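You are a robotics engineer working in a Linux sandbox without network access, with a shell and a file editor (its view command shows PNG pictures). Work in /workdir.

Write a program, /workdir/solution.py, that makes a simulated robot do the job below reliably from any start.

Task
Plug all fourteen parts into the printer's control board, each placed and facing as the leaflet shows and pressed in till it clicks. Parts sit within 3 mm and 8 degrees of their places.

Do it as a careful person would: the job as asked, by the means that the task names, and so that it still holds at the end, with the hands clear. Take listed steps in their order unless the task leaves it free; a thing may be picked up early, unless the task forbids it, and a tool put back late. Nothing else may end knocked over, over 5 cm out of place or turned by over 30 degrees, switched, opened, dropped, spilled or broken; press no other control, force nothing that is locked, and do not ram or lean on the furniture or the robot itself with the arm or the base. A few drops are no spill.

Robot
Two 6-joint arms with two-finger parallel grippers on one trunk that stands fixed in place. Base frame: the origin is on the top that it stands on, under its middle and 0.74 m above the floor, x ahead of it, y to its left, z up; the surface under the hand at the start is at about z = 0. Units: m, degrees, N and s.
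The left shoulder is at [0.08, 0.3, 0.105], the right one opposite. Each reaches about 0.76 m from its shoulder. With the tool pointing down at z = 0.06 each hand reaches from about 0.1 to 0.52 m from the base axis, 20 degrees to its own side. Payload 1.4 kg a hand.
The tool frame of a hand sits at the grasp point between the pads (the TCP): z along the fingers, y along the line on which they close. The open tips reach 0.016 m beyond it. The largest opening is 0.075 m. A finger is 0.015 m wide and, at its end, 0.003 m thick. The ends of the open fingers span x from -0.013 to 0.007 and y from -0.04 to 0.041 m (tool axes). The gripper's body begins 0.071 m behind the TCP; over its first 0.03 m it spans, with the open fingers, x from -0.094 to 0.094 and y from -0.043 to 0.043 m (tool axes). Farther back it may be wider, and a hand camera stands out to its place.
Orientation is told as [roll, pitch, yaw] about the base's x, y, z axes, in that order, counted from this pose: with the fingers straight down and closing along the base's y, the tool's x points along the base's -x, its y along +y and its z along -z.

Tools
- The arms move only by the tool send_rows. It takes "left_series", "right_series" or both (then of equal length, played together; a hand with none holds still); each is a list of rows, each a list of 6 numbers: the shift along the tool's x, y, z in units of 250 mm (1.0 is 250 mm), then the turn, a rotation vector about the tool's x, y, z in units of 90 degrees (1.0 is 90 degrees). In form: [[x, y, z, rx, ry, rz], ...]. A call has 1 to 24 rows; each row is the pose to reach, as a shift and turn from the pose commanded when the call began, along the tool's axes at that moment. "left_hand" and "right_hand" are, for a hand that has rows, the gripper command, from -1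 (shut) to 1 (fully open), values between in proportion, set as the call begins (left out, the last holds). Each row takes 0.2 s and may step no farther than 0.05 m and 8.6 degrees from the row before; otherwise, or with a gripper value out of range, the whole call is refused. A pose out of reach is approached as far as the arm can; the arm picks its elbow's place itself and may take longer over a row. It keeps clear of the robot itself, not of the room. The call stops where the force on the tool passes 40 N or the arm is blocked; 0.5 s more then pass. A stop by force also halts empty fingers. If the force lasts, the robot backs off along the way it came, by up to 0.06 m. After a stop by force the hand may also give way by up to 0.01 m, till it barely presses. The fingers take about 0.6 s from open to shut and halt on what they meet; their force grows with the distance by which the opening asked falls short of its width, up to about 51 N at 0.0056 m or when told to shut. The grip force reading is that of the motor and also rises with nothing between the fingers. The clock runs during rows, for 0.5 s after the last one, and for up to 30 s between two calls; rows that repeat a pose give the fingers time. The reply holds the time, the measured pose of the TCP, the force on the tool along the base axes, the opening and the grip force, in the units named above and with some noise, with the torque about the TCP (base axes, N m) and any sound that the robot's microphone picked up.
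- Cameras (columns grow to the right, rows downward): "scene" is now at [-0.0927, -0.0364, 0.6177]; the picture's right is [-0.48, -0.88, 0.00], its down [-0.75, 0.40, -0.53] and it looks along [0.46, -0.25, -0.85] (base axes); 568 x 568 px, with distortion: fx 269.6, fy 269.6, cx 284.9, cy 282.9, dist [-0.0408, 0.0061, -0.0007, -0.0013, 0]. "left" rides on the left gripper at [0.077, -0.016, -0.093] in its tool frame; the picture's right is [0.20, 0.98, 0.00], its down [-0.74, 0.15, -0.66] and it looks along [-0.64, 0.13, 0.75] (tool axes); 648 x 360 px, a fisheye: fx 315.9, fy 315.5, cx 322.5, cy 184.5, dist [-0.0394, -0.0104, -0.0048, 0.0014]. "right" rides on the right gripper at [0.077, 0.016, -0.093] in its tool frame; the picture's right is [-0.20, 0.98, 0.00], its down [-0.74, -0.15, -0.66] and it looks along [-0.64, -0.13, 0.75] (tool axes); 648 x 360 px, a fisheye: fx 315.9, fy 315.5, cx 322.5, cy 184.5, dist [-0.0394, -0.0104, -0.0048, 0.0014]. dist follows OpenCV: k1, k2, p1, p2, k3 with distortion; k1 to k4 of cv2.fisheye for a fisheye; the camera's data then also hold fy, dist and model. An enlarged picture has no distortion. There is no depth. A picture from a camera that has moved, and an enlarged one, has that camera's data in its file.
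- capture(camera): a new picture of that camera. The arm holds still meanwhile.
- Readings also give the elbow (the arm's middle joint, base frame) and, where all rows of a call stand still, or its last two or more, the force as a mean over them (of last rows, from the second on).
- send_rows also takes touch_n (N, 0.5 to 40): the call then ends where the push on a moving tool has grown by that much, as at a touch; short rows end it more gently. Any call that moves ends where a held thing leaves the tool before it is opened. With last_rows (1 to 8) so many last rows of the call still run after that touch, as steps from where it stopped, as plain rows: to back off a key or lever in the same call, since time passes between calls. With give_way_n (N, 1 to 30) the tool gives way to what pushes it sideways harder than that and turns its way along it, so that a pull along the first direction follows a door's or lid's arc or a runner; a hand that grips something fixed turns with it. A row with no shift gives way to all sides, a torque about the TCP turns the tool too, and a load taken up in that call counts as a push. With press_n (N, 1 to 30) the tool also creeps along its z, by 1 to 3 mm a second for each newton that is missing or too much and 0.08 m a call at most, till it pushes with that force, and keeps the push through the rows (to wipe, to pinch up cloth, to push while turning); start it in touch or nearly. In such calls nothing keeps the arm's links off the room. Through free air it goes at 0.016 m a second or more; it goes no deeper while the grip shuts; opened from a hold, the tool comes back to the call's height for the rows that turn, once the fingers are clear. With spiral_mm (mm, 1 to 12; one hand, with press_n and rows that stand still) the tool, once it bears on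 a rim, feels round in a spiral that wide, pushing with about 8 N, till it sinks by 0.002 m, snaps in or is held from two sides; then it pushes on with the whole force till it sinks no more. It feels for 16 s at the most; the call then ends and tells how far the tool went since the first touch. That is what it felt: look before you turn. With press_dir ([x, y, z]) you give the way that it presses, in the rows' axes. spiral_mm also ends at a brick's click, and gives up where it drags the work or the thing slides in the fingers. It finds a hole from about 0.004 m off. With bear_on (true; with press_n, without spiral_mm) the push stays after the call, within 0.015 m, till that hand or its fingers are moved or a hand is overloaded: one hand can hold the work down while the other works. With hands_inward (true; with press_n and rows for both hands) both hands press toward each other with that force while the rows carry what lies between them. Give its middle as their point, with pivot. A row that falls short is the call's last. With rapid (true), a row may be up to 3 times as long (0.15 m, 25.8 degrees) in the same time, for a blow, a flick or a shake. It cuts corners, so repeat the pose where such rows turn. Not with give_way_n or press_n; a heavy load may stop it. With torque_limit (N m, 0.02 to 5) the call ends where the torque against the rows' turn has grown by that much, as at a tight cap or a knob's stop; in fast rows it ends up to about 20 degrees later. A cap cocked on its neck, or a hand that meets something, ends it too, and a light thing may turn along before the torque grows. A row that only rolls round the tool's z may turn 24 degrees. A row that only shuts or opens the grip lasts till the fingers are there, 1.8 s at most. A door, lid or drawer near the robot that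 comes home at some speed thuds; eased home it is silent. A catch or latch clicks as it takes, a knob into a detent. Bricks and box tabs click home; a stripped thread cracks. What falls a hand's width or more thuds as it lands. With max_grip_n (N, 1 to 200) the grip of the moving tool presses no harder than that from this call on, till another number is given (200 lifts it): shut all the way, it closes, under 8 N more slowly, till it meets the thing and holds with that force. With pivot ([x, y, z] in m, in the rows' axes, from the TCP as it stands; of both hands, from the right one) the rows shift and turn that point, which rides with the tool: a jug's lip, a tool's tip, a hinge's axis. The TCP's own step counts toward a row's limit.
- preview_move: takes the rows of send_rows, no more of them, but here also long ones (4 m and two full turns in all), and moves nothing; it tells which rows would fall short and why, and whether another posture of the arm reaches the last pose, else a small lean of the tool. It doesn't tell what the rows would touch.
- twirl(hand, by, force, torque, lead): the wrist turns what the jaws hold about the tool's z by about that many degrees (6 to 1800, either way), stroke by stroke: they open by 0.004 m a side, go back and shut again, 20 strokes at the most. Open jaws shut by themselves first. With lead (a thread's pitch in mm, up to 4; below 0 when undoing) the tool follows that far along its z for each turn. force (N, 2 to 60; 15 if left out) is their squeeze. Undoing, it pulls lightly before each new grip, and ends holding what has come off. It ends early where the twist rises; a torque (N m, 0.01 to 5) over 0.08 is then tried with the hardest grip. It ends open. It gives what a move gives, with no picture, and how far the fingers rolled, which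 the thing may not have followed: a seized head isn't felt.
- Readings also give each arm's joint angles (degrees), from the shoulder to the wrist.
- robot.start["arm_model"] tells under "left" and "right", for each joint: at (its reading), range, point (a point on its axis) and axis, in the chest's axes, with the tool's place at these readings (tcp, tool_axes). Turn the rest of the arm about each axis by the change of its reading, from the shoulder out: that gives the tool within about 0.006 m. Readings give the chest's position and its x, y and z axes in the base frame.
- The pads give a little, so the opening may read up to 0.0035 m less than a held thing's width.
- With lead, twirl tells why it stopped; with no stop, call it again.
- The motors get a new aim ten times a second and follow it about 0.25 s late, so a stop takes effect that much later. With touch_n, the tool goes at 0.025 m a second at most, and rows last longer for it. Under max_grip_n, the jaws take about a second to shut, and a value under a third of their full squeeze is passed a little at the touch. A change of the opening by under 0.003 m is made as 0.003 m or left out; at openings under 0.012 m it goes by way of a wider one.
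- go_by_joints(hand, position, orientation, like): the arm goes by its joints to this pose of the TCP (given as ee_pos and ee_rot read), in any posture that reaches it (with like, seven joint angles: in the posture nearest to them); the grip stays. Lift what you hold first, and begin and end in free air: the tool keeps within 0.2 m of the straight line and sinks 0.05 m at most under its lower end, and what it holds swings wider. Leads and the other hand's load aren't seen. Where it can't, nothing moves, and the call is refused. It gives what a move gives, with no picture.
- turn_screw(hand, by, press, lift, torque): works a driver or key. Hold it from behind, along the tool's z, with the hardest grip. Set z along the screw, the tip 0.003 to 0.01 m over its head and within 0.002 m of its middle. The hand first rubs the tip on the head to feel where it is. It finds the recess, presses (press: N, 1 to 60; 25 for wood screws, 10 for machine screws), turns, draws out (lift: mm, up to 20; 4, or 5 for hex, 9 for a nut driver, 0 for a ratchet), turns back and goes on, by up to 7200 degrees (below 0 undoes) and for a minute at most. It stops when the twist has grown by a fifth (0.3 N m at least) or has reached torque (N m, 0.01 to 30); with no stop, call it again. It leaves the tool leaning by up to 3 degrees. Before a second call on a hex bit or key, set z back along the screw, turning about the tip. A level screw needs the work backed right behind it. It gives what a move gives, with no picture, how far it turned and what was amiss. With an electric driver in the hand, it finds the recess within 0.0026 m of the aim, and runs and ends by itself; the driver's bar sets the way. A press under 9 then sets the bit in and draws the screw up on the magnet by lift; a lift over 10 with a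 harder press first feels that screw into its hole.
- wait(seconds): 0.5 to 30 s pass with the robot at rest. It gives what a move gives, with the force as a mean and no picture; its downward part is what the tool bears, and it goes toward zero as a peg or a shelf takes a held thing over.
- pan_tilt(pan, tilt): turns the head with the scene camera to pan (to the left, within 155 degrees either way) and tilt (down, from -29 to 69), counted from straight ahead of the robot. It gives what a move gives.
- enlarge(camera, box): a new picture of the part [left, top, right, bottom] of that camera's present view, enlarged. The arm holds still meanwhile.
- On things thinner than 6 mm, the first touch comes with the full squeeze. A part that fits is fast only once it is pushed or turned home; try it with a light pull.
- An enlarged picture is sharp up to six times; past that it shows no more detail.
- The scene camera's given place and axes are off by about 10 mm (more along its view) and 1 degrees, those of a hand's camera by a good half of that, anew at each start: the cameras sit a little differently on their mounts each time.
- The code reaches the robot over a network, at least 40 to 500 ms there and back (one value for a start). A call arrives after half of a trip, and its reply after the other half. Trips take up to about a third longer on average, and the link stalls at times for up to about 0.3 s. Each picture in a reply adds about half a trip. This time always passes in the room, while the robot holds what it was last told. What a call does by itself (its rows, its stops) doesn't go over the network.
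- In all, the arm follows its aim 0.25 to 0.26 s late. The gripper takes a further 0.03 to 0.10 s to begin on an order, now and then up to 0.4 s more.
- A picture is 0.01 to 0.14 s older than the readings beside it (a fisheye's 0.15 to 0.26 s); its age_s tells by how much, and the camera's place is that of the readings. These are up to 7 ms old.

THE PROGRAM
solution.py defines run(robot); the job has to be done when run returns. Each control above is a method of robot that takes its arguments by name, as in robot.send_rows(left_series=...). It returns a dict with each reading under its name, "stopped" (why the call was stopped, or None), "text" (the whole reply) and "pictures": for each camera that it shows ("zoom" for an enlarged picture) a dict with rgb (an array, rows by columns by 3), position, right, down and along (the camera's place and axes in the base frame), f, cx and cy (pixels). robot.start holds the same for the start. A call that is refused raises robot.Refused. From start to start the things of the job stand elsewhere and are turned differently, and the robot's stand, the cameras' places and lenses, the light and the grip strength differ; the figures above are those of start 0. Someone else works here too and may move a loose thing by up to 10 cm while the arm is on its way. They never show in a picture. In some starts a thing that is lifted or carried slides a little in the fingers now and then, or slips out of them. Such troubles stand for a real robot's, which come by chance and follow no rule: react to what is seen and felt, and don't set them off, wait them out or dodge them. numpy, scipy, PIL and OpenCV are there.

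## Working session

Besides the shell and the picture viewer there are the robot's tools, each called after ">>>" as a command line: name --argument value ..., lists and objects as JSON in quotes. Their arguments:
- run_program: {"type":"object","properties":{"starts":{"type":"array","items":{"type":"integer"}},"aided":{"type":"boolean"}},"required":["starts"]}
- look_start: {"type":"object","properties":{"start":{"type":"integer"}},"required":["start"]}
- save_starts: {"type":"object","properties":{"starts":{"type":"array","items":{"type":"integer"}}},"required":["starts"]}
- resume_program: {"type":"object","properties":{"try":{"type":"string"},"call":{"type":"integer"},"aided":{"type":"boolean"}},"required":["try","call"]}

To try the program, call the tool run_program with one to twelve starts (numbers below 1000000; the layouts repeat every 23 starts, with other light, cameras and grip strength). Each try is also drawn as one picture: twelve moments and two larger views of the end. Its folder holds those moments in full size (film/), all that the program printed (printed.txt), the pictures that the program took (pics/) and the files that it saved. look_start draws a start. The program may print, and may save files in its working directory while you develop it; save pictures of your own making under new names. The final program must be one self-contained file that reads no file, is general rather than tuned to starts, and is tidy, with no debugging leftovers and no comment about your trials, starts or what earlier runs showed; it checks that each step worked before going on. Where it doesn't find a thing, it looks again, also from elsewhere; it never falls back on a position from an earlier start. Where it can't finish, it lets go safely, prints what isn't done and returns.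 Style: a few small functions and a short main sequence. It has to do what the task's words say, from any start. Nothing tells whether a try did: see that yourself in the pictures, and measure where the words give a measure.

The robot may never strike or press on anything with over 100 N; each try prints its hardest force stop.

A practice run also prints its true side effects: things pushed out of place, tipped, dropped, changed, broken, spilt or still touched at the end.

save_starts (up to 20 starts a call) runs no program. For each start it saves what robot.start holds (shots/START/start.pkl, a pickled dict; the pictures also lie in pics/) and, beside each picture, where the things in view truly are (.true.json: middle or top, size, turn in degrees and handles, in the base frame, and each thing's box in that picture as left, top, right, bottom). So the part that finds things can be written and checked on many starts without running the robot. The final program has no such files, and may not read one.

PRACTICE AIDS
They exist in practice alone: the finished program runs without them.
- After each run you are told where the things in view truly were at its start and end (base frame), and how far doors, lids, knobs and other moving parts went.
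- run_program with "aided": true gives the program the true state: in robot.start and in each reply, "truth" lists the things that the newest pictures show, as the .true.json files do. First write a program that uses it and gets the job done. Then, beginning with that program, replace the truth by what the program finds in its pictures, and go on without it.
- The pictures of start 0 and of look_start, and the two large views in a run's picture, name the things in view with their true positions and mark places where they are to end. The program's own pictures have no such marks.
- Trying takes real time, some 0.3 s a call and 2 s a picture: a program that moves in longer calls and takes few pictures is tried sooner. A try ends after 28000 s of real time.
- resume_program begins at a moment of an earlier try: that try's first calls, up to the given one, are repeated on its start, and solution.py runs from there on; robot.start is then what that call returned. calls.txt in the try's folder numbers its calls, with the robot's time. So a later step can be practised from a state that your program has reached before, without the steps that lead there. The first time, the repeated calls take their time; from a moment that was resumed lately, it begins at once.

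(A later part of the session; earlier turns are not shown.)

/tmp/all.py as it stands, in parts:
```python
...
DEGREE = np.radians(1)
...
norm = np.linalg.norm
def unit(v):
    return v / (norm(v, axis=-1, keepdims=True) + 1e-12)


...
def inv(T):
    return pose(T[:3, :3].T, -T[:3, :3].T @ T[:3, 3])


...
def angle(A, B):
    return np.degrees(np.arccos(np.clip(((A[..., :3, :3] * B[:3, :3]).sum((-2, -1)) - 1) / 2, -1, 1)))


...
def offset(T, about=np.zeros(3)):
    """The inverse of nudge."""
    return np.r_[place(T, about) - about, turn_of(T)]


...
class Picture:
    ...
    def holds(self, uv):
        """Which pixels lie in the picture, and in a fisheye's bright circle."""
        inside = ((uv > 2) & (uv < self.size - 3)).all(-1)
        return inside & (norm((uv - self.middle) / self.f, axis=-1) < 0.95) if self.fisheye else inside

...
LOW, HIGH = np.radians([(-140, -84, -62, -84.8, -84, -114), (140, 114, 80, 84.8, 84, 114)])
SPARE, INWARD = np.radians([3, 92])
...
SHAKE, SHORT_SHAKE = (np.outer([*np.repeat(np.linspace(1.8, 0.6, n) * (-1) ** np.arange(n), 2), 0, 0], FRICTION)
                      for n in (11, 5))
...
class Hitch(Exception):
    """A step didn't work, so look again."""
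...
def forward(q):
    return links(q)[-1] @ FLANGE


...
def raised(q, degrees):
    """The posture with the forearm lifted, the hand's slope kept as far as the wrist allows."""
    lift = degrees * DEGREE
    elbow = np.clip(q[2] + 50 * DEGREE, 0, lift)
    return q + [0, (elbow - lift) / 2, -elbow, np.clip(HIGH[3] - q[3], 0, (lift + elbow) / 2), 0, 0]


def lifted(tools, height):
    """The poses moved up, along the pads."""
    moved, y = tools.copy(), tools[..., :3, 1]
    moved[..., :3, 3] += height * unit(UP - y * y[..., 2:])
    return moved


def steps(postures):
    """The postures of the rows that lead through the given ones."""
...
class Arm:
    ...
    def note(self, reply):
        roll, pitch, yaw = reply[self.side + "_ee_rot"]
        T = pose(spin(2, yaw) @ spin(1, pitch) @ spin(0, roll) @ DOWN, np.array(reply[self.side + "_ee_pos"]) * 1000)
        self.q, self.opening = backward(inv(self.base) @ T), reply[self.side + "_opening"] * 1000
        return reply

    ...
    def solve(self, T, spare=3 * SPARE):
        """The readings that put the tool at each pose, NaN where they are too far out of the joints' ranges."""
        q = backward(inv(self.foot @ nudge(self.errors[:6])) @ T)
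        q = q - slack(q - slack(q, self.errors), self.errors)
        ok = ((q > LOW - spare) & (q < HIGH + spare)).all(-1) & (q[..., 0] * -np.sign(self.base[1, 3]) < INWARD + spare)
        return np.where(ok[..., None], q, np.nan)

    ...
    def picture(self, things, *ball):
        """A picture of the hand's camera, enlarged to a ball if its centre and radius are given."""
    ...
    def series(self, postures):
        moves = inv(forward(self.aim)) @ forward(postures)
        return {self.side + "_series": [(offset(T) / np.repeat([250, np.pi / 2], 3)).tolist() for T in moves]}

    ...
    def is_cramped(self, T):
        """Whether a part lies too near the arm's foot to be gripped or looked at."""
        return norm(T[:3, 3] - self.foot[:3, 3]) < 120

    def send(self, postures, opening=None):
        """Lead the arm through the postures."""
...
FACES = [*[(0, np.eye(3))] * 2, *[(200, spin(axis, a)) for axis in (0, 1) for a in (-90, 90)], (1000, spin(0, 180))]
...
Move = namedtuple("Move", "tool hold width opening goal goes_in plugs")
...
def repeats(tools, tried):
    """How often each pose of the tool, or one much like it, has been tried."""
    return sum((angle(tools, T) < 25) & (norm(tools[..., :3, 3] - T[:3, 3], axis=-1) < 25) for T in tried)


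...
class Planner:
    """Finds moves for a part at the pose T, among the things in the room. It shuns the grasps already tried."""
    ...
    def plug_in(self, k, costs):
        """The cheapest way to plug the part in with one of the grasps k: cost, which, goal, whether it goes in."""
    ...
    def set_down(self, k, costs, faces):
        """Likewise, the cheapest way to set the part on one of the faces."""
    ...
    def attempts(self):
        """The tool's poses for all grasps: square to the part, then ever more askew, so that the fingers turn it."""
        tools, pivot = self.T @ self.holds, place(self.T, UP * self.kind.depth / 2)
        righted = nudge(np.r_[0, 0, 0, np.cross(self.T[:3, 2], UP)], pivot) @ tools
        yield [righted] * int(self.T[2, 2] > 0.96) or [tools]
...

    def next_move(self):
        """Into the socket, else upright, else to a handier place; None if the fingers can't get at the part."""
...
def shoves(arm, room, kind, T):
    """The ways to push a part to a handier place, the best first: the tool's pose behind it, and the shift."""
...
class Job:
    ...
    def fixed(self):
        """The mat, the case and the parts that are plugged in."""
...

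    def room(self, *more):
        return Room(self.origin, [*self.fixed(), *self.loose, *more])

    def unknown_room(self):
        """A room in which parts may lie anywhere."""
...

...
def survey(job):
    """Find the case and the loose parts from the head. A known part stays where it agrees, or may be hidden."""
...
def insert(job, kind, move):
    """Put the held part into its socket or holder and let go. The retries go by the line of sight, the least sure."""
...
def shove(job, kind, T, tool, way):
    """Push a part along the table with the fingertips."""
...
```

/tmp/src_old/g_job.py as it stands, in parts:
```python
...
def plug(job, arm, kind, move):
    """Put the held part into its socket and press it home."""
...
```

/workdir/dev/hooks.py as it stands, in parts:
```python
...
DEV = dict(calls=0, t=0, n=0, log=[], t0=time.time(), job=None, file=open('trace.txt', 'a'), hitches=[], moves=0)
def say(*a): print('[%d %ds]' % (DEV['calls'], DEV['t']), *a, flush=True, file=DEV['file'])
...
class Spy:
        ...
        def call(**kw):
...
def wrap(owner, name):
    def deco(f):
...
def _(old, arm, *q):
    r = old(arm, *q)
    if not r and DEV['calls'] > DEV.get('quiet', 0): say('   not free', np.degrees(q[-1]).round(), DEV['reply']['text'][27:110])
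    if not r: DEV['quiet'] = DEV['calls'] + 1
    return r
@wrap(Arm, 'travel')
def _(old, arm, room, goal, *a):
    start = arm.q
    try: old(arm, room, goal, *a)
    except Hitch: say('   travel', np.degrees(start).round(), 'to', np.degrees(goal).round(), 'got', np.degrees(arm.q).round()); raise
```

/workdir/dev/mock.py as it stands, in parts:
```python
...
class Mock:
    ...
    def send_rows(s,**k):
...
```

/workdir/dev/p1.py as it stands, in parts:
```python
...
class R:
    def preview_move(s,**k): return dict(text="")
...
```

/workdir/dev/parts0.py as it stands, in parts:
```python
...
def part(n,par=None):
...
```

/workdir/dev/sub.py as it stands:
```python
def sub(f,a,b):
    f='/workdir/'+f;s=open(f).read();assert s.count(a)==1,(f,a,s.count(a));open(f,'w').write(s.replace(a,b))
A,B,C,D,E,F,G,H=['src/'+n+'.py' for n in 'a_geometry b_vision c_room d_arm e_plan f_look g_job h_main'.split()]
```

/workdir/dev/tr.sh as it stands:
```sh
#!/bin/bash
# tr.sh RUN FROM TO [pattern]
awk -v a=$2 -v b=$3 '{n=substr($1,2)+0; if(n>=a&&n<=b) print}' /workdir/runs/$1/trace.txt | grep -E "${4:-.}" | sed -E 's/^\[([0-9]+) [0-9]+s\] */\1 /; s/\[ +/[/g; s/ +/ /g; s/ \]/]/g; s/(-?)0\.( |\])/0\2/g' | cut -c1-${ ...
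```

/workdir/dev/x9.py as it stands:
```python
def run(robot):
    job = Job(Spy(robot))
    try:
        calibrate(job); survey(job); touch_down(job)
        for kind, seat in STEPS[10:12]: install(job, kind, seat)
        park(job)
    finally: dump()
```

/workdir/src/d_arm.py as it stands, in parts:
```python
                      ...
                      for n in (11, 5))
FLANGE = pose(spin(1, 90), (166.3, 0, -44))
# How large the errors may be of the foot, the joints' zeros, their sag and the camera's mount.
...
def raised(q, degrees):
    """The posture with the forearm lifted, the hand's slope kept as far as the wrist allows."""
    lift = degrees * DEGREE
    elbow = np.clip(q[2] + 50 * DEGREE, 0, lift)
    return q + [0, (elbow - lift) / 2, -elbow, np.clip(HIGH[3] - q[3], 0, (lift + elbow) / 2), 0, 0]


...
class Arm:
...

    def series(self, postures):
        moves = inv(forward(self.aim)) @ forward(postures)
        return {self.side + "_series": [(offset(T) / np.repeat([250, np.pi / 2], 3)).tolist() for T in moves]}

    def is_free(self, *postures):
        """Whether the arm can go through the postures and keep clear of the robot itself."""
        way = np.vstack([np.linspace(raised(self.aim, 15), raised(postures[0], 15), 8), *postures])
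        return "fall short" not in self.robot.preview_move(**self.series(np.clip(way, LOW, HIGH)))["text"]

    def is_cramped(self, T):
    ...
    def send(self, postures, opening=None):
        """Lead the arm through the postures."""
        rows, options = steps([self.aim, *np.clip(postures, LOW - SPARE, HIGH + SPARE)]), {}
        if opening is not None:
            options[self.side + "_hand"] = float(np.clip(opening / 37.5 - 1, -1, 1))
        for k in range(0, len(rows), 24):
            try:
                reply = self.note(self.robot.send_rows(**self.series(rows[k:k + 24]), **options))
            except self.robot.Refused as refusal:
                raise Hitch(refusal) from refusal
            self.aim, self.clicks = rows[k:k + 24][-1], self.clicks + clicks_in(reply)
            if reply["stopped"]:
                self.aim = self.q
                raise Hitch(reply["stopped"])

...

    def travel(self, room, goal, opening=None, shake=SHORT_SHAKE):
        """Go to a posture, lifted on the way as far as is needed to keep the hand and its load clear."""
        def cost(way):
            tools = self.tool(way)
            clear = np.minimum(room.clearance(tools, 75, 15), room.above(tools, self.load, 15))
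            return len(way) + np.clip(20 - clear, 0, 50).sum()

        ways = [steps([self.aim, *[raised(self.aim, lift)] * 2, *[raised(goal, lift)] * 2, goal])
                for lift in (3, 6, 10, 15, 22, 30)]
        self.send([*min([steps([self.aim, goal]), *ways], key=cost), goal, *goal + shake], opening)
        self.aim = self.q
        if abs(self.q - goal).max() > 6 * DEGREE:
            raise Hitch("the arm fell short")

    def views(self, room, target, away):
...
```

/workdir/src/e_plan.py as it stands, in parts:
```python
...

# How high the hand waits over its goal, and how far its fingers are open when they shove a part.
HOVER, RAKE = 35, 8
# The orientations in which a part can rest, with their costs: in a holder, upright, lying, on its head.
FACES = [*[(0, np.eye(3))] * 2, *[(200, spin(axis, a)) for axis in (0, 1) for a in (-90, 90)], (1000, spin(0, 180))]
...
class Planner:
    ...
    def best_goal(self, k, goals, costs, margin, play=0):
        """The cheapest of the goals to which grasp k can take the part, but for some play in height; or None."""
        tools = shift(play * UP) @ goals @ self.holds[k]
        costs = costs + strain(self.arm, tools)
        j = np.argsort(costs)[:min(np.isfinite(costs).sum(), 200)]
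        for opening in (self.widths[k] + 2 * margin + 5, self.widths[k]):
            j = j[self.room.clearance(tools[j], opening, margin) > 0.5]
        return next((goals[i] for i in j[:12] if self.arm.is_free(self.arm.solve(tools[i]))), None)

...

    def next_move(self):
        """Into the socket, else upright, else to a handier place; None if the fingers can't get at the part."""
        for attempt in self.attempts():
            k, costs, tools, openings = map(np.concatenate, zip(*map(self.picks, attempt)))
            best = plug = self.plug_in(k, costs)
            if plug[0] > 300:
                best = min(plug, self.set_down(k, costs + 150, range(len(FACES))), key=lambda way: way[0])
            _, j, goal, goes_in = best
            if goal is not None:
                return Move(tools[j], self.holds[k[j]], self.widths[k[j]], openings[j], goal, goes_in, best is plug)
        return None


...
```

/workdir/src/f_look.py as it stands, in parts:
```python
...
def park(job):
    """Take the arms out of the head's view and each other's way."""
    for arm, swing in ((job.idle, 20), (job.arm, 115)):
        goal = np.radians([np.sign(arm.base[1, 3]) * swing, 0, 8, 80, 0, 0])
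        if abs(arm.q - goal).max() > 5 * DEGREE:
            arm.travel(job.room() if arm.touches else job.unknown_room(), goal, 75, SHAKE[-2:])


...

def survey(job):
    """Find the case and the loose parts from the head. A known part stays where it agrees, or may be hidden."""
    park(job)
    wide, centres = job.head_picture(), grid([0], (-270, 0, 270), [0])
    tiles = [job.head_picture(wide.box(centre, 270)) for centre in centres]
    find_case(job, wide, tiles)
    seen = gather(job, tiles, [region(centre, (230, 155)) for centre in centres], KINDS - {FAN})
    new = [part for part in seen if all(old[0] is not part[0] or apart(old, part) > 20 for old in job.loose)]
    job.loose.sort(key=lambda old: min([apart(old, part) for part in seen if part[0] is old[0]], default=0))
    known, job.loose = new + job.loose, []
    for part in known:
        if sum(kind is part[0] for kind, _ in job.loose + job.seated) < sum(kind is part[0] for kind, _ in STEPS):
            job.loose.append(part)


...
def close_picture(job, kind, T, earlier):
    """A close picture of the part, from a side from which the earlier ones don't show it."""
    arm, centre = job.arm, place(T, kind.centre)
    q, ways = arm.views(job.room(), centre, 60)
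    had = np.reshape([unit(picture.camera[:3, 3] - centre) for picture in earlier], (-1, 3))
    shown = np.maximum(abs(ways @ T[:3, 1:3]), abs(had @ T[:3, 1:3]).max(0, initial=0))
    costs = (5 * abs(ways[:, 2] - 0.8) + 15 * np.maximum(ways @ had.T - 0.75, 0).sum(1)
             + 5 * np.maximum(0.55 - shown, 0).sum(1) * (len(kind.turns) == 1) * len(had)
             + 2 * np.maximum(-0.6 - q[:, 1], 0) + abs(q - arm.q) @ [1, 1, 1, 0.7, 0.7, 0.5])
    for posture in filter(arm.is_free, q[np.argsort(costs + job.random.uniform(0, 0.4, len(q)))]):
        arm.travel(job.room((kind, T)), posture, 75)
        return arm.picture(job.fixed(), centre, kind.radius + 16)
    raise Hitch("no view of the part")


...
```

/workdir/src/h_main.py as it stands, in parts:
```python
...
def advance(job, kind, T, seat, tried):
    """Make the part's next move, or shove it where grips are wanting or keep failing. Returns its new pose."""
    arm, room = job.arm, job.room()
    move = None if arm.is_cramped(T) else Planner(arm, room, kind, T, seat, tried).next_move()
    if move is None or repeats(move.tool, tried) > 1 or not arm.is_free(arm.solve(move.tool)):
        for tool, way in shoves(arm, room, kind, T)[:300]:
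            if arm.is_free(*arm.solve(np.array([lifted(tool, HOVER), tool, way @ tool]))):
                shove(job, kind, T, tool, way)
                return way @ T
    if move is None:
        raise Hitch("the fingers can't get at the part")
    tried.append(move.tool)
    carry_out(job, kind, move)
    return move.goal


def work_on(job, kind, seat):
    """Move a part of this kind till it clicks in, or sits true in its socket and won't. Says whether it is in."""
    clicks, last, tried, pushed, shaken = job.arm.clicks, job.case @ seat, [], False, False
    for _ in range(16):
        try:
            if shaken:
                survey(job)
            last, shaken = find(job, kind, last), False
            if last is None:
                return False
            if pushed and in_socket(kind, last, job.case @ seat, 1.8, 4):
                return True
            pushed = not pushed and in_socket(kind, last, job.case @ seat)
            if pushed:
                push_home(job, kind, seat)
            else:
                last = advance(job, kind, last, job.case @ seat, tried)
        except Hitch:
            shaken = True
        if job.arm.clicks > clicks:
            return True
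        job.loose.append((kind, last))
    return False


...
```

```bash
cd /workdir; W=210 dev/tr.sh 025_start6 1700 30000 | grep -v "not free" | grep -E "=====|plan|shove|HITCH|travel|look" | sed -n '1,75p'
```

```text
1893 HITCH the fingers can't get at the part
2202 HITCH the fingers can't get at the part
2510 HITCH the fingers can't get at the part
2818 HITCH the fingers can't get at the part
3126 HITCH the fingers can't get at the part
3434 HITCH the fingers can't get at the part
3742 HITCH the fingers can't get at the part
4050 HITCH the fingers can't get at the part
4358 HITCH the fingers can't get at the part
4666 HITCH the fingers can't get at the part
4974 HITCH the fingers can't get at the part
5282 HITCH the fingers can't get at the part
5590 HITCH the fingers can't get at the part
5898 HITCH the fingers can't get at the part
6206 HITCH the fingers can't get at the part
6514 HITCH the fingers can't get at the part
6514 ===== wireless card 12
6520 look wireless card odds 502 per 1.3 at [11.6 -170.4 29.1] moved [1.6 -0.4 2.2] up [0.01, 0.01, 1.0] turned 1 rested [0 0 0] lead 508 in 2
6520 plan 0s right PLUG y lean 0 0 pad [-3. 0 17.] width 6.0 open 20.3 to [-46.2 -22.2 23.5] q [-49. 17. 15. 62. -3. 39.]
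6546 ===== firmware stick 13
6553 look firmware stick odds 1146 per 2.5 at [-40.1 -170.8 32.5] moved [4.9 -0.8 1.6] up [0.0, -0.2, 0.98] turned 11 rested [0 0 0] lead 555 in 2
6553 plan 1s right PLUG x lean 0 0 pad [0 0 20] width 18.0 open 32.1 to [-45.8 -72.5 23.5] q [-45. 10 24. 60 -3. -47.]
6598 ===== terminal block 14
6903 HITCH the fingers can't get at the part
7211 HITCH the fingers can't get at the part
7519 HITCH the fingers can't get at the part
7827 HITCH the fingers can't get at the part
7839 HITCH the part isn't there
7839 look terminal block odds -34 per -0.2 at [-49.2 72.8 28.1] moved [10 -10.3 -20] up [0.38, 0.07, 0.92] turned 91 rested [0 0 0]
7852 HITCH the part isn't there
7852 look terminal block odds -15 per -0.1 at [-49.4 73.1 28.7] moved [9.9 -9.9 -19.4] up [0.36, 0.13, 0.92] turned 89 rested [0 0 0]
7867 look terminal block odds 1119 per 2.2 at [-134.5 -56.4 7.1] moved [0.1 -1.9 -6.7] up [0.0, 1.0, 0.0] turned 65 rested [0 -0.1 -1.1] lead 176 in 2
7870 plan 3s right UP x lean 40 45 pad [0 6.8 7.3] width 22.0 open 36.0 to [-145.1 -239.6 0.5] q [-104. 7. 53. 65. 22. 33.]
8178 HITCH the fingers didn't get the part
8190 HITCH the arm fell short
8190 travel [-95. 10 36. 80 23. -41.] to [-105. 11. 40 84. 12. 74.] got [-97. 10 32. 83. 21. -22.]
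8202 HITCH the arm fell short
8202 travel [-85. 14. 30 82. 20 -44.] to [-83. 14. 31. 83. 6. 41.] got [-85. 14. 30 82. 15. -13.]
8211 HITCH the arm fell short
8211 travel [-111. 15. 40 84. 15. 63.] to [-93. 8. 36. 81. 25. -39.] got [-100 9. 36. 85. 19. 5.]
8222 look terminal block odds 1171 per 2.4 at [-134.9 -56.6 7.1] moved [-1.2 -0.4 -6.7] up [-0.0, 1.0, -0.0] turned 52 rested [0 0 -0.4] lead 177 in 2
8225 plan 3s right UP x lean 40 45 pad [0 6.8 7.3] width 22.0 open 36.0 to [-145.1 -239.6 0.5] q [-105. 7. 54. 65. 23. 33.]
8533 HITCH the fingers didn't get the part
8544 HITCH the arm fell short
8544 travel [-94. 10 35. 80 23. -41.] to [-92. 10 36. 81. 9. 46.] got [-94. 10 35. 80 22. -32.]
8555 HITCH the arm fell short
8555 travel [-94. 9. 35. 79. 23. -39.] to [-105. 11. 40 84. 12. 74.] got [-95. 9. 36. 79. 23. -31.]
8556 HITCH the arm fell short
8556 travel [-95. 9. 36. 79. 23. -31.] to [-89. -14. 34. 83. 17. -2.] got [-95. 8. 36. 79. 23. -30]
8569 HITCH the arm fell short
8569 travel [-111. 15. 41. 84. 15. 63.] to [-84. 14. 32. 83. 21. -45.] got [-97. 12. 34. 86. 17. 10]
8569 look terminal block odds 1046 per 2.1 at [-134.3 -56.8 6.8] moved [-1.8 -1.2 -6.8] up [-0.0, 1.0, -0.0] turned 81 rested [0 0 0] lead 2 in 2
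8585 look terminal block odds 1138 per 2.3 at [-134.4 -56.5 7.1] moved [-2.9 -6.9 -6.7] up [-0.0, 1.0, 0.0] turned 128 rested [0 0 0.2] lead 179 in 2
8595 plan 5s right LAY x lean 5 5 pad [0 -1.1 9.2] width 22.0 open 36.0 to [-56.9 -215.3 15.1] q [-78. -27. 61. 61. 1. 66.]
8903 HITCH the fingers didn't get the part
8904 HITCH the arm fell short
8904 travel [-77. -31. 35. 87. 2. 67.] to [-115. 0 8. 80 0 0] got [-115. -1. -1. 87. 2. 1.]
8916 HITCH the arm fell short
8916 travel [-93. 9. 38. 79. 24. -40] to [-92. 10 36. 81. 9. 46.] got [-94. 9. 36. 81. 23. -40]
8928 look terminal block odds 1167 per 2.3 at [-134.5 -56.9 7.1] moved [-0.1 -0.3 0] up [0.0, 1.0, 0.0] turned 0 rested [1.1 0.7 -1.9] lead 235 in 2
8947 plan 10s right LAY x lean 5 5 pad [0 -1.1 9.4] width 22.0 open 36.0 to [-142.6 -229. 7.1] q [-28. -24. 60 60 -7. -64.]
9254 HITCH the fingers didn't get the part
9267 HITCH the arm fell short
9267 travel [-90 18. 32. 82. 23. -33.] to [-92. 10 36. 81. 9. 46.] got [-90 18. 29. 85. 21. -19.]
9277 HITCH the arm fell short
9277 travel [-91. 17. 30 82. 21. -32.] to [-83. 14. 31. 83. 6. 41.] got [-89. 17. 30 82. 18. -16.]
9278 HITCH the arm fell short
9278 travel [-89. 17. 30 82. 18. -16.] to [-104. -16. 39. 84. 21. 14.] got [-89. 17. 30 82. 18. -15.]
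9288 look terminal block odds 1131 per 2.3 at [-134.5 -57.3 7.1] moved [-1.1 -1.4 -6.5] up [0.0, 1.0, -0.0] turned 52 rested [0.1 0 -1.] lead 156 in 2
9298 plan 6s right LAY x lean 20 20 pad [0 -0.2 12.5] width 22.0 open 36.0 to [-142.6 -229. 7.1] q [-62. -30 60 66. 17. -99.]
9601 HITCH the arm fell short
9601 travel [-83. 13. 31. 84. 21. -45.] to [-62. -32. 53. 75. 17. -99.] got [-71. -13. 43. 79. 20 -78.]
9612 HITCH the arm fell short
9612 travel [-91. 18. 30 82. 22. -33.] to [-92. 10 36. 81. 9. 46.] got [-91. 18. 30 82. 21. -24.]
9623 HITCH the arm fell short
```

```bash
cd /workdir; W=200 dev/tr.sh 025_start8 850 890 | grep -v "not free"; echo; W=200 dev/tr.sh 025_start15 60 110 | grep -v "not free"; echo; W=200 dev/tr.sh 025_start16 385 415 | grep -v "not free"
```

```text
852 text: ['heard: snap']
853 press held z [4. 3.6 3. 1.1 -3.1 -0.7] xy [1.2 -0.1] [-0.1 -0.1] F 18 open 4.5 clicks 1 None
854 fingers 19 -> 19.3 miss [1.2 -0.6 4.9] shift [0 -0.2 0] F [-2.7, -0.1, -1.6]
858 shows blue fuse True [289. -29. 149. -154.]
858 ===== yellow fuse 9
865 look yellow fuse odds 647 per 2.3 at [146.2 -1.9 10.7] moved [1.5 0.9 0.1] up [0.0, 1.0, 0.0] turned 0 rested [1. 0.1 -1.8] lead 886 in 2
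866 plan 2s right UP x lean 35 45 pad [0 4.9 12.9] width 19.0 open 33.0 to [14.4 270 10] q [-30 40 -3. 72. 30 57.]
872 fingers 0 -> 17.9 miss [-1. 0.1 2.3] shift [0 -0.1 0.1] F [-2.3, 1.4, 0.3]
874 text: ['stopped in row 4 (left hand): the force on the tool passed its limit at 42 N (the readings are from after the stop); the commanded pose is now the measured one']
874 HITCH stopped in row 4 (left hand): the force on the tool passed its limit at 42 N (the readings are from after the stop); the commanded pose is now the measured one
874 travel [-30 38. -7. 79. 30 57.] to [62. -10 42. 32. -38. 56.] got [-29. 38. -12. 83. 29. 57.]
879 fingers 33 -> 33.0 miss [-0.2 0.3 2.6] shift [2.4 -0.1 0.4] F [-0.9, 0.0, 0.0]
885 case [0.4 0 -0.1] head [0.1 0 0 0 0 0] matches [0.56, 0.48, 0.48]
885 gather 8s term[-112,159] term[-36,-118] yell[138,0] wire[5,-163]

60 fingers 34 -> 33.9 miss [-0.9 1.4 2.4] shift [-2. 4.9 0.2] F [0.1, -0.3, 3.1]
68 look stepper driver odds 798 per 1.7 at [-66. -218.2 15.5] moved [-1. 1.8 0] up [1.0, 0.0, 0.0] turned 2 rested [-0.6 -1.5 -2.7] lead 703 in 2
69 plan 2s right UP y lean 40 45 pad [0.4 0 8.4] width 20.4 open 34.4 to [-65.2 -219.8 8.6] q [-90 29. 17. 63. 32. 56.]
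75 fingers 0 -> 19.1 miss [0 -0.3 2.3] shift [0 -0.4 0] F [0.5, 0.3, 1.3]
82 fingers 34 -> 33.9 miss [0.2 1.3 2.3] shift [1. -4.1 3.2] F [-0.2, -0.3, 2.7]
91 look stepper driver odds 641 per 1.6 at [-66.4 -221.7 20] moved [-2. -1.2 -0.5] up [-0.0, 0.0, 1.0] turned 5 rested [0.2 -0.1 -0.8] lead 1227 in 2
91 plan 0s right PLUG x lean 0 0 pad [0 -3. 17.] width 14.8 open 28.8 to [43. 75.8 23.5] q [-72. 12. 21. 55. -2. 64.]
97 text: ['stopped in row 1 (right hand): the force on the tool passed its limit at 40 N (the readings are from after the stop); the commanded pose is now the measured one']
97 HITCH stopped in row 1 (right hand): the force on the tool passed its limit at 40 N (the readings are from after the stop); the commanded pose is now the measured one
102 case [0.8 -0.2 -0.1] head [0 0 0.1 0 0 0] matches [0.53, 0.52, 0.52]
102 gather 14s heat[164,-76] term[-146,120] step[148,-153] term[-119,192] step[148,-153] step[-50,288] step[100,290] yell[38,147] red[116,212] step[151,120] blue[35,336] wire[5,-163]
108 look stepper driver odds 665 per 1.5 at [-68.2 -222.1 20] moved [-1.7 -0.3 0] up [0.0, -0.0, 1.0] turned 0 rested [-0.7 -1. -2.] lead 1298 in 2
108 plan 0s right PLUG y lean 0 0 pad [3. 1.1 21.] width 13.7 open 27.7 to [43. 75.8 23.5] q [-63. 16. 14. 58. -2. -17.]

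387 fingers 34 -> 33.9 miss [0 1. 2.6] shift [0.4 -0.3 0.4] F [0.2, 0.6, 1.3]
394 look stepper driver odds 747 per 1.8 at [-44.6 -259.8 20] moved [-0.2 0.6 -0.5] up [-0.0, -0.0, 1.0] turned 5 rested [0 -0.9 -1.4] lead 1150 in 2
394 plan 0s right PLUG x lean 0 0 pad [0 -3. 17.] width 14.8 open 28.8 to [42.8 17.1 23.5] q [-46. 5. 31. 57. -1. 74.]
400 fingers 0 -> 13.7 miss [0.9 -0.6 0.3] shift [0.1 0.2 0] F [0.4, -0.5, -0.4]
402 text: ['stopped in row 4 (right hand): the held thing left the tool; the commanded pose is now the measured one']
402 HITCH stopped in row 4 (right hand): the held thing left the tool; the commanded pose is now the measured one
402 travel [-46. 3. 24. 65. -1. 74.] to [19. 20 0 72. 0 19.] got [-39. 4. 16. 72. 0 67.]
403 fingers 29 -> 28.9 miss [2.1 -1.7 0.2] shift [0 -0.3 0] F [-1.0, -0.7, 0.0]
409 case [0.3 0.1 0] head [0 0 0 0 0 0] matches [0.62, 0.47, 0.47]
409 gather 18s heat[152,39] firm[-34,-180] term[-116,173] term[-171,26] step[-27,-271] step[157,343] step[47,349] yell[145,153] red[136,115] wire[5,-166] blue[90,338]
```

```bash
cd /workdir; for s in 1 6 8 12 14 15 16; do echo "start $s: $(tail -1 runs/025_start$s/printed.txt | cut -c1-900)"; done; grep -h "not free" runs/025_start{8,12,14,16}/trace.txt | sed -E 's/.*not free//' | shuf -n 12 --random-source=solution.py
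```

```text
start 1: step2+ step3S+ step2+ step3S+ step3S+(297:part isn't there) heat2+ red3+ blue3+ yell3+ boar1+ term0 FAILED(833:fingers can't get ;917:fingers can't get ;1001:fingers can't get ;1085:fingers can't get ) term0 FAILED(2173:fingers can't get ;2257:fingers can't get ;2341:fingers can't get ;2425:fingers can't get ) wire1+ firm1+ term0 FAILED(3575:fingers can't get ;3659:fingers can't get ;3743:fingers can't get ;3827:fingers can't get ) term0 FAILED(4915:fingers can't get ;4999:fingers can't get ;5083:fingers can't get ;5167:fingers can't get ) | sim 2414 real 3883 s
start 6: step12SSSS+(387:part isn't there) step3+ step4S+(561:part isn't there) step3+(678:part doesn't come ;680:arm fell short;681:out of reach) step3+(817:part doesn't come ;819:arm fell short;820:out of reach) heat4S+ red3+ blue3+ yell4S+ boar1+ term8SSSSS+(1393:part isn't there;1405:part isn't there) term0 FAILED(1893:fingers can't get ;2202:fingers can't get ;2510:fingers can't get ;2818:fingers can't get ) wire1+ firm1-+ term10S FAILED(6903:fingers can't get ;7211:fingers can't get ;7519:fingers can't get ;7827:fingers can't get ) | sim 8870 real 7184 s
start 8: step4S+(45:part isn't there) step2-T+ step4S+ step3+ step5S+(494:part isn't there;495:arm fell short) heat4+(618:part has slid in f) red4S+ blue3+ yell3+(874:stopped in row 4 () boar1+ term3+(997:arm fell short) term4-+ wire1+ firm1+ | sim 3148 real 2773 s
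start 12: step2+ step3+ step2+ step5SS+ step3+ heat3+ red3+ blue3+ yell3+ boar1+ term2+ term4S+(1302:part isn't there) wire1+ firm1+ | sim 2962 real 2579 s
start 14: step2+ step3S+ step2+ step6SSS+(361:part isn't there;362:arm fell short) step2+ heat3+ red3+ blue3+ yell3+ boar1+ term4S+ term3+ wire1+ firm1+ | sim 2942 real 2494 s
start 15: step4+(97:stopped in row 1 () step3+ step3+ step2+ step3+ heat10SS+(523:part isn't there;534:part isn't there;616:fingers didn't get;628:part isn't there) red4S+ blue4+(842:fingers didn't get) yell3+ boar1+ term0 FAILED(1168:fingers can't get ;1283:fingers can't get ;1398:fingers can't get ;1513:fingers can't get ) term0 FAILED(3004:fingers can't get ;3119:fingers can't get ;3234:fingers can't get ;3349:fingers can't get ) wire1+ firm1+ term0 FAILED(4902:fingers can't get ;5017:fingers can't get ;5132:fingers can't get ;5247:fingers can't get ) term0 FAILED(6738:fingers can't get ;6853:fingers can't get ;6968:fingers can't get ;7083:fingers can't get ) | sim 3561 real 5421 s
start 16: step3+ step2+(124:part isn't there) step6S+(402:stopped in row 4 (;431:part isn't there) step3+ step3+(634:fingers didn't get) heat3+ red3-+ blue4+ yell3+ boar1+ term2+ term3-+ wire1+ firm1+ | sim 2861 real 2589 s
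 [-89.  31.  15.  66.  34.  53.] : row 7, 8, 9 (row 7: joint 4 at its end (1 is at the shoulder); short by 0.059 m a
 [ 59. -33.  70.   8.   1.   2.] : row 9 (row 9: the arm would meet the robot's body; short by 0.014 m and 0.0 degre
 [-89.  31.  15.  66.  33.  55.] : row 7 (row 7: joint 4 at its end (1 is at the shoulder); short by 0.084 m and 314
 [  52.   34.    1.   15.   -2. -102.] : row 8, 9 (row 8: joint 6 at its end (1 is at the shoulder); short by 0.012 m and 
 [ 82.  31.  14.  71. -31. -47.] : row 8, 9 (row 8: joint 4 at its end (1 is at the shoulder); short by 0.02 m and 3
 [-90.  33.  11.  72.  36.  51.] : row 7, 8, 9 (row 7: joint 4 at its end (1 is at the shoulder); short by 0.067 m a
 [  81.  -12.   64.   30.  -39. -104.] : row 7, 8, 9 (row 7: joint 6 at its end (1 is at the shoulder); short by 0.014 m a
 [-90.  33.  12.  71.  37.  52.] : row 7 (row 7: joint 4 at its end (1 is at the shoulder); short by 0.087 m and 322
 [ 48.  -4.  41.  52.   6. 113.] : row 7, 8, 9 (row 7: joint 6 at its end (1 is at the shoulder); short by 0.011 m a
 [-90.  33.  11.  72.  36.  51.] : row 6, 7, 8, 9 (row 6: joint 4 at its end (1 is at the shoulder); short by 0.065 
 [-66.  31.  18.  73.  34.  45.] : row 8, 9 (row 8: joint 4 at its end (1 is at the shoulder); short by 0.044 m and 
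 [32. 11. 18. 39. -4. 73.] : row 8, 9 (row 8: joint 6 at its end (1 is at the shoulder); short by 0.01 m and 1
```

```bash
cd /workdir; W=190 dev/tr.sh 025_start15 490 720 | grep -v -E "not free|case \[" | head -70
```

```text
494 fingers 0 -> 22.3 miss [0.5 2.2 2.2] shift [0.2 -0.5 -0.1] F [-1.6, -0.2, 0.7]
501 fingers 37 -> 37.1 miss [1.2 -1.8 3.8] shift [0.1 -0.1 0.2] F [0.4, 0.3, 1.6]
509 look heater relay odds 1576 per 2.7 at [-65.2 -222.2 23.1] moved [-1. -1.5 -0.4] up [0.0, 0.0, 1.0] turned 5 rested [0.1 -0.5 -1.5] lead 1123 in 2
509 plan 0s right PLUG x lean 0 0 pad [0 -3. 18.1] width 16.0 open 30.0 to [43.4 -80.1 23.5] q [-57. 7. 27. 55. -2. -101.]
511 shove heater relay [-65.2 -222.2 23.1] by [0 -50 0] q [-71. 8. 27. 53. -2. 65.]
517 shoved, miss [1.1 0.5 -1.3]
523 HITCH the part isn't there
523 look heater relay odds 273 per 0.4 at [-48.8 -261.5 19.6] moved [16.5 10.6 -3.5] up [0.6, -0.72, 0.34] turned 88 rested [0 0 0]
528 gather 11s term[-146,120] term[-120,192] yell[38,147] red[116,212] wire[5,-164] blue[35,337]
534 HITCH the part isn't there
534 look heater relay odds 135 per 0.2 at [-48.4 -261.5 20.9] moved [16.8 10.7 -2.2] up [0.2, -0.83, 0.52] turned 77 rested [0 0 0]
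536 gather 0s 
538 gather 0s heat[-42,-253]
545 look heater relay odds 1891 per 2.4 at [-41.4 -254.6 16.] moved [0.5 -1.7 -1.3] up [-1.0, -0.0, 0.0] turned 7 rested [-0.3 -0.8 -2.] lead 1940 in 2
550 plan 3s right LAY y lean 5 5 pad [2.3 0 12.3] width 23.2 open 37.2 to [-31.9 -252.4 16.] q [-62. 21. 11. 52. 0 -24.]
556 fingers 0 -> 22.0 miss [-1.2 1.4 1.8] shift [0.3 -1.6 0.2] F [-1.1, 0.8, 0.9]
562 fingers 37 -> 36.8 miss [-0.6 0.8 1.9] shift [-2.7 4.7 0.4] F [-0.1, 0.7, 2.3]
570 look heater relay odds 1790 per 2.3 at [-45.9 -259.2 16.] moved [-0.9 0.8 0] up [-1.0, 0.0, 0.0] turned 1 rested [-0.5 -0.9 -2.] lead 1863 in 2
571 plan 2s right UP y lean 40 45 pad [0 0 7.3] width 23.2 open 37.2 to [-65.2 -299.7 8.5] q [-86. 37. 4. 67. 33. 60]
577 fingers 0 -> 22.3 miss [0.4 0.4 2.7] shift [-0.2 -1.1 -0.2] F [-1.0, -2.8, 1.8]
583 fingers 37 -> 37.1 miss [0.5 -1.7 2.6] shift [-0.8 -0.6 0.3] F [-1.6, 1.8, 1.0]
591 look heater relay odds 1553 per 2.6 at [-65.7 -301.3 23.1] moved [-1.2 -0.4 -0.4] up [0.0, 0.0, 1.0] turned 5 rested [0 0.2 0.8] lead 1060 in 2
591 plan 1s right PLUG x lean 0 0 pad [0 -3. 18.1] width 16.0 open 30.0 to [42.5 -81.2 23.5] q [-64. 23. 6. 59. -2. -93.]
594 shove heater relay [-65.7 -301.3 23.1] by [0 90 0] q [-77. 34. -9. 63. -2. 60]
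601 shoved, miss [0.5 0.5 -1.9]
608 look heater relay odds 1101 per 1.8 at [-83.7 -232.4 24.9] moved [-18.1 -21.1 1.8] up [0.07, -0.54, 0.84] turned 33 rested [-3.4 -2.1 -0.9] lead 279 in 2
608 plan 0s right PLUG y lean 33 0 pad [0 0 17.1] width 23.2 open 37.2 to [42.5 -81.2 23.5] q [-51. 18. 19. 52. -35. 10]
614 fingers 0 -> 0.0 miss [-3.5 -0.5 4.8] shift [3.8 -2.7 3.8] F [0.0, 0.3, 3.4]
615 fingers 45 -> 45.5 miss [-3.5 -0.5 4.8] shift [0.8 0.3 -0.4] F [-0.4, 1.0, 1.5]
616 HITCH the fingers didn't get the part
621 gather 9s term[-146,120] term[-119,192] yell[38,147] red[116,212] wire[5,-163] blue[35,337]
628 HITCH the part isn't there
628 look heater relay odds -1093 per -2.3 at [-99.4 -235.8 14.5] moved [-15.7 -3.4 -10.5] up [0.46, 0.26, -0.85] turned 160 rested [0 0 0]
633 gather 10s term[-146,120] term[-119,192] yell[38,147] red[116,212] wire[5,-163] blue[35,337]
639 HITCH the part isn't there
639 look heater relay odds -981 per -2.0 at [-101.2 -234.9 27.8] moved [-17.5 -2.6 2.9] up [0.54, 0.23, -0.81] turned 179 rested [0 0 0]
641 gather 0s heat[-111,-267]
647 look heater relay odds 1624 per 2.1 at [-111.3 -268.9 14.7] moved [-0.2 -1.7 1.2] up [-0.97, 0.09, -0.21] turned 5 rested [0 0 0] lead 1736 in 2
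651 plan 3s right LAY y lean 9 5 pad [2. 0 15.3] width 23.2 open 37.2 to [-45. 295.1 16.] q [-72. 10 25. 48. 5. -91.]
657 fingers 0 -> 22.3 miss [0 0.4 0.1] shift [0 0.1 0.1] F [0.6, -1.0, 0.3]
664 fingers 37 -> 37.1 miss [-0.6 -1.2 3.8] shift [0.8 1.8 -0.4] F [0.7, 0.0, 0.0]
671 look heater relay odds 2039 per 2.6 at [-46.5 280.2 16.] moved [-1.5 0.2 0] up [-1.0, -0.0, -0.0] turned 0 rested [-0.4 0.7 -1.6] lead 1560 in 2
672 plan 2s right UP y lean 40 45 pad [0.4 0 18.7] width 23.2 open 37.2 to [-45.2 280.2 8.5] q [46. -16. 57. 17. 26. -35.]
678 fingers 0 -> 22.0 miss [-2.3 -0.8 2.4] shift [3.2 3.6 2.1] F [2.3, 1.1, 2.0]
684 fingers 37 -> 37.1 miss [0 0.1 3.2] shift [0 0 0.1] F [0.3, -1.1, 1.5]
691 look heater relay odds 1741 per 2.7 at [-48. 284.4 23.1] moved [-3.7 5.1 -0.4] up [-0.0, 0.0, 1.0] turned 5 rested [0 0.4 -1.3] lead 1221 in 2
691 plan 1s right PLUG x lean 0 0 pad [0 -3. 18.1] width 16.0 open 30.0 to [42.7 -81.3 23.5] q [57. 13. 20 56. 0 13.]
697 fingers 0 -> 15.1 miss [-0.1 0.5 0.6] shift [0.3 -0.4 0] F [-0.8, -1.2, -0.4]
701 in hand [0.4 0.8 -1. -0.3 0.7 0.8] odds 1441 per 2.7
705 settled in 3 [0.4 -0.1 0.2]
706 dip miss [0 0.4 -0.1]
708 wiggle 2.5 [0 0 5.2] -> [0.1 -0.1 4.5] turn [0 -0.2 0]
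709 wiggle 3.5 [0.1 -0.1 4.5] -> [0.2 0 4.3] turn [0 -0.2 -0.1]
710 wiggle 4.5 [0.2 0 4.3] -> [0.2 0 4.1] turn [0 -0.2 -0.1]
715 text: ['heard: snap']
716 press held z [4.1 3.8 3.1 1.4 0.2 -3.2 -0.8] xy [0.2 0] [0.1 0] F 23 open 15.1 clicks 1 None
717 fingers 30 -> 30.2 miss [0 0 5.2] shift [0.1 0 0] F [0.2, 1.3, -1.4]
```

```bash
cd /workdir/dev; cat > /tmp/ed.py <<'EOF'
import sys; sys.path.insert(0,'/workdir/dev')
from sub import *
sub(D,'''    def series(self, postures):
        moves = inv(forward(self.aim)) @ forward(postures)
        return {self.side + "_series": [(offset(T) / np.repeat([250, np.pi / 2], 3)).tolist() for T in moves]}

    def is_free(self, *postures):
        """Whether the arm can go through the postures and keep clear of the robot itself."""
        way = np.vstack([np.linspace(raised(self.aim, 15), raised(postures[0], 15), 8), *postures])
        return "fall short" not in self.robot.preview_move(**self.series(np.clip(way, LOW, HIGH)))["text"]
''','''    def call(self, tool, postures, **options):
        """Hand postures to one of the robot's tools as rows, whose turns run on past half a circle."""
        rows = [np.zeros(6)]
        for row in map(offset, inv(forward(self.aim)) @ forward(postures)):
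            full_circle = np.r_[0, 0, 0, 2 * np.pi * unit(row[3:])]
            rows.append(min(row, row - full_circle, key=lambda row: norm((row - rows[-1])[3:])))
        try:
            return tool(**{self.side + "_series": (rows[1:] / np.repeat([250, np.pi / 2], 3)).tolist()}, **options)
        except self.robot.Refused as refusal:
            raise Hitch(refusal) from refusal

    def arch(self, goal, lift):
        """The way to a posture with the forearm lifted in between."""
        return steps([self.aim, *[raised(self.aim, lift)] * 2, *[raised(goal, lift)] * 2, goal])

    def is_free(self, way, *beyond):
        """Whether the arm can take a way, and go on to a few more postures, without meeting the robot itself."""
        postures = np.clip([*way[np.linspace(0, len(way) - 1, 21).astype(int)], *beyond], LOW, HIGH)
        return "would meet" not in self.call(self.robot.preview_move, postures)["text"]

    def can_visit(self, *tools):
        """Whether the tool can come down to these poses without meeting the robot itself."""
        return self.is_free(self.arch(self.solve(lifted(tools[0], HOVER)), 10), *self.solve(np.array(tools)))
''')
sub(D,'''            try:
                reply = self.note(self.robot.send_rows(**self.series(rows[k:k + 24]), **options))
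            except self.robot.Refused as refusal:
                raise Hitch(refusal) from refusal
''','''            reply = self.note(self.call(self.robot.send_rows, rows[k:k + 24], **options))
''')
sub(D,'''    def travel(self, room, goal, opening=None, shake=SHORT_SHAKE):
        """Go to a posture, lifted on the way as far as is needed to keep the hand and its load clear."""
        def cost(way):''','''    def way(self, room, goal):
        """The way to a posture, lifted as far as is needed to keep the hand and its load clear."""
        def cost(way):''')
sub(D,'''        ways = [steps([self.aim, *[raised(self.aim, lift)] * 2, *[raised(goal, lift)] * 2, goal])
                for lift in (3, 6, 10, 15, 22, 30)]
        self.send([*min([steps([self.aim, goal]), *ways], key=cost), goal, *goal + shake], opening)
        self.aim = self.q
        if abs(self.q - goal).max() > 6 * DEGREE:
            raise Hitch("the arm fell short")
''','''        ways = [steps([self.aim, goal]), *[self.arch(goal, lift) for lift in (3, 6, 10, 15, 22, 30)]]
        return next(filter(self.is_free, sorted(ways, key=cost)), ways[-1])

    def travel(self, room, goal, opening=None, shake=SHORT_SHAKE):
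        for _ in range(2):
            self.send([*self.way(room, goal), goal, *goal + shake], opening)
            self.aim = self.q
            if abs(self.q - goal).max() < 5 * DEGREE:
                return
        raise Hitch("the arm fell short")
''')
sub(D,'''np.clip(HIGH[3] - q[3], 0, (lift + elbow) / 2)''','''np.clip(HIGH[3] - SPARE - q[3], 0, (lift + elbow) / 2)''')
sub(D,'''FLANGE = ''','''# How high the hand waits over its goal.
HOVER = 35
FLANGE = ''')
sub(E,'''# How high the hand waits over its goal, and how far its fingers are open when they shove a part.
HOVER, RAKE = 35, 8
''','''# How far the fingers are open when they shove a part.
RAKE = 8
''')
sub(E,'''for i in j[:12] if self.arm.is_free(self.arm.solve(tools[i]))), None)''','''for i in j[:12] if self.arm.can_visit(tools[i])), None)''')
sub(F,'''    for posture in filter(arm.is_free, q[np.argsort(costs + job.random.uniform(0, 0.4, len(q)))]):
        arm.travel(job.room((kind, T)), posture, 75)
        return arm.picture(job.fixed(), centre, kind.radius + 16)
''','''    for posture in q[np.argsort(costs + job.random.uniform(0, 0.4, len(q)))]:
        if arm.is_free(arm.arch(posture, 10)):
            arm.travel(job.room((kind, T)), posture, 75)
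            return arm.picture(job.fixed(), centre, kind.radius + 16)
''')
sub(F,'''        if abs(arm.q - goal).max() > 5 * DEGREE:
            arm.travel(job.room() if arm.touches else job.unknown_room(), goal, 75, SHAKE[-2:])
''','''        if abs(arm.q - goal).max() > 8 * DEGREE:
            with suppress(Hitch):
                arm.travel(job.room() if arm.touches else job.unknown_room(), goal, 75, SHAKE[-2:])
''')
sub(H,'''    move = None if arm.is_cramped(T) else Planner(arm, room, kind, T, seat, tried).next_move()
    if move is None or repeats(move.tool, tried) > 1 or not arm.is_free(arm.solve(move.tool)):
        for tool, way in shoves(arm, room, kind, T)[:300]:
            if arm.is_free(*arm.solve(np.array([lifted(tool, HOVER), tool, way @ tool]))):
                shove(job, kind, T, tool, way)
                return way @ T
''','''    move = None if arm.is_cramped(T) else Planner(arm, room, kind, T, seat, tried).next_move()
    if move is None or repeats(move.tool, tried) > 1:
        for tool, way in shoves(arm, room, kind, T)[:300]:
            if arm.can_visit(tool, way @ tool):
                shove(job, kind, T, tool, way)
                return way @ T
''')
sub(H,'''def work_on(''','''def any_one(job, kind, seat):
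    """Where to go on after a hitch: with a part that lies at the socket, else with any of its kind."""
    poses = [T for other, T in job.loose if other is kind]
    return min(poses, key=lambda T: job.random.random() * (norm(T[:3, 3] - seat[:3, 3]) > 30), default=seat)


def work_on(''')
sub(H,'''                survey(job)
            last, shaken''','''                survey(job)
                last = any_one(job, kind, job.case @ seat)
            last, shaken''')
EOF
python3 /tmp/ed.py; grep -n "is_free\|series" ../src/*.py
```

```text
../src/d_arm.py:178:            return tool(**{self.side + "_series": (rows[1:] / np.repeat([250, np.pi / 2], 3)).tolist()}, **options)
../src/d_arm.py:186:    def is_free(self, way, *beyond):
../src/d_arm.py:193:        return self.is_free(self.arch(self.solve(lifted(tools[0], HOVER)), 10), *self.solve(np.array(tools)))
../src/d_arm.py:255:        return next(filter(self.is_free, sorted(ways, key=cost)), ways[-1])
../src/f_look.py:165:        if arm.is_free(arm.arch(posture, 10)):
```

```bash
cd /workdir/dev; cat > /tmp/ed.py <<'EOF'
import sys; sys.path.insert(0,'/workdir/dev')
from sub import *
sub(E,'''    def next_move(self):
        """Into the socket, else upright, else to a handier place; None if the fingers can't get at the part."""
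        for attempt in self.attempts():
            k, costs, tools, openings = map(np.concatenate, zip(*map(self.picks, attempt)))
            best = plug = self.plug_in(k, costs)
            if plug[0] > 300:
                best = min(plug, self.set_down(k, costs + 150, range(len(FACES))), key=lambda way: way[0])
            _, j, goal, goes_in = best
            if goal is not None:
                return Move(tools[j], self.holds[k[j]], self.widths[k[j]], openings[j], goal, goes_in, best is plug)
        return None
''','''    def best_move(self, k, costs, tools, openings):
        """Into the socket, else upright, else to a handier place, with one of these picks; or None."""
        for _ in range(5):
            best = plug = self.plug_in(k, costs)
            if plug[0] > 300:
                best = min(plug, self.set_down(k, costs + 150, range(len(FACES))), key=lambda way: way[0])
            _, j, goal, goes_in = best
            if goal is None:
                break
            if self.arm.can_visit(tools[j]):
                return Move(tools[j], self.holds[k[j]], self.widths[k[j]], openings[j], goal, goes_in, best is plug)
            costs[angle(tools, tools[j]) < 15] = np.inf
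        return None

    def next_move(self):
        """The best move; None if the fingers can't get at the part."""
        picks = (map(np.concatenate, zip(*map(self.picks, attempt))) for attempt in self.attempts())
        return next(filter(None, (self.best_move(*some) for some in picks)), None)
''')
sub('dev/hooks.py','''    r = old(arm, *q)
    if not r and DEV['calls'] > DEV.get('quiet', 0): say('   not free', np.degrees(q[-1]).round(), DEV['reply']['text'][27:110])
    if not r: DEV['quiet'] = DEV['calls'] + 1
''','''    r = old(arm, *q); text = DEV['reply']['text']
    if 'fall short' in text and DEV['calls'] > DEV.get('quiet', 0): say('   not free' if not r else '   short', np.degrees(arm.q).round(), np.degrees(np.vstack(q)[-1]).round(), re.sub(r'\\(1 is at the shoulder\\)|the |would ', '', text[27:200])[:130])
    if 'fall short' in text: DEV['quiet'] = DEV['calls'] + 1
''')
sub('dev/hooks.py','''    start = arm.q
    try: old(arm, room, goal, *a)
''','''    start = arm.q; DEV['ways'] = []
    try:
        old(arm, room, goal, *a)
        if len(DEV['ways']) > 1: say('   travel twice', np.degrees(start).round(), 'to', np.degrees(goal).round(), 'by', DEV['ways'][1])
''')
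open('/workdir/dev/hooks.py','a').write('''@wrap(Arm, 'way')
def _(old, arm, *a):
    DEV.setdefault('ways', []).append(np.degrees(arm.q).round()); return old(arm, *a)
''')
EOF
python3 /tmp/ed.py; cd ..; cat dev/build.sh; dev/build.sh dev/hooks.py dev/x9.py; python3 -c "import solution"; rm -f trace.txt; cat dev/mock.py | head -60
```

```text
#!/bin/bash
cd /workdir; cat src/[a-y]_*.py "$@" > solution.py; python3 -m py_compile solution.py && wc -l solution.py
1822 solution.py
"""Kinematic stand-in: python3 mock.py START [file]; pictures are the start's, with the camera's place updated."""
import os,sys,pickle,copy
os.environ['OMP_NUM_THREADS']='1';os.environ['OPENBLAS_NUM_THREADS']='1'
import numpy as np
from scipy.spatial.transform import Rotation as Rot
DOWN=np.diag([-1.,1,-1])
def P(R,p): T=np.eye(4);T[:3,:3]=R;T[:3,3]=p;return T
class Mock:
    class Refused(Exception): pass
    def __init__(s,n):
        s.start=pickle.load(open(f'/workdir/shots/{n}/start.pkl','rb'));s.t=0;s.calls=0;s.pics=0
        s.T={h:P(Rot.from_euler('xyz',s.start[h+'_ee_rot'],degrees=True).as_matrix()@DOWN,s.start[h+'_ee_pos']) for h in('left','right')};s.op=dict(left=.075,right=.075)
        s.X={h:np.linalg.inv(s.T[h])@P(np.array([p['right'],p['down'],p['along']]).T,p['position']) for h,p in s.start['pictures'].items() if h in s.T}
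    def reply(s):
        r=dict(s.start,time=s.t,pictures={},text='mock',stopped=None);s.calls+=1
        for h,T in s.T.items(): r[h+'_ee_pos']=list(T[:3,3]);r[h+'_ee_rot']=list(Rot.from_matrix(T[:3,:3]@DOWN).as_euler('xyz',degrees=True));r[h+'_opening']=s.op[h]
        return r
    def send_rows(s,**k):
        for h in s.T:
            if h+'_series' in k:
                rows=k[h+'_series'];assert 1<=len(rows)<=24,len(rows);last=np.eye(4)
                for r in rows:
                    M=P(Rot.from_rotvec(np.array(r[3:])*np.pi/2).as_matrix(),np.array(r[:3])/4);D=np.linalg.inv(last)@M;last=M
                    if np.linalg.norm(D[:3,3])>.05 or Rot.from_matrix(D[:3,:3]).magnitude()>.15: raise s.Refused('step')
                s.T[h]=s.T[h]@last;s.t+=.2*len(rows)+.7
                if h+'_hand' in k: s.op[h]=(k[h+'_hand']+1)*.0375
        return s.reply()
    def wait(s,seconds): s.t+=seconds;return s.reply()
    def pan_tilt(s,pan,tilt): return s.reply()
    def preview_move(s,**k): return s.reply()
    def pic(s,c):
        p=dict(s.start['pictures'][c]);s.pics+=1
        if c in s.T: C=s.T[c]@s.X[c];p.update(position=list(C[:3,3]),right=list(C[:3,0]),down=list(C[:3,1]),along=list(C[:3,2]))
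        return p
    def capture(s,camera): return dict(pictures={camera:s.pic(camera)})
    def enlarge(s,camera,box): assert box[2]>box[0] and box[3]>box[1];return dict(pictures={'zoom':s.pic(camera)})
if __name__=='__main__':
    import runpy;f=os.path.abspath(sys.argv[2] if len(sys.argv)>2 else '/workdir/solution.py');os.makedirs('/tmp/mock',exist_ok=True);os.chdir('/tmp/mock')
    g=runpy.run_path(f);G=g['run'].__globals__;slide0,fit0=G['slide'],G['fit']
    G['slide']=lambda p,s,T,st:T if p.fisheye else slide0(p,s,T,st)
    def fit(p,s,T,*a):
        if s in G['KINDS']: return fit0(p,s,T,*a)
        r=(T,np.diag([1e3]*3+[1e7]*3),.5)
        if 'DEV' in G: G['DEV']['fits']=G['DEV'].get('fits',[])+[(s,*r)]
        return r
    G['fit']=fit
    m=Mock(int(sys.argv[1]));g['run'](m);print('mock time',m.t,'calls',m.calls,'pics',m.pics)
```

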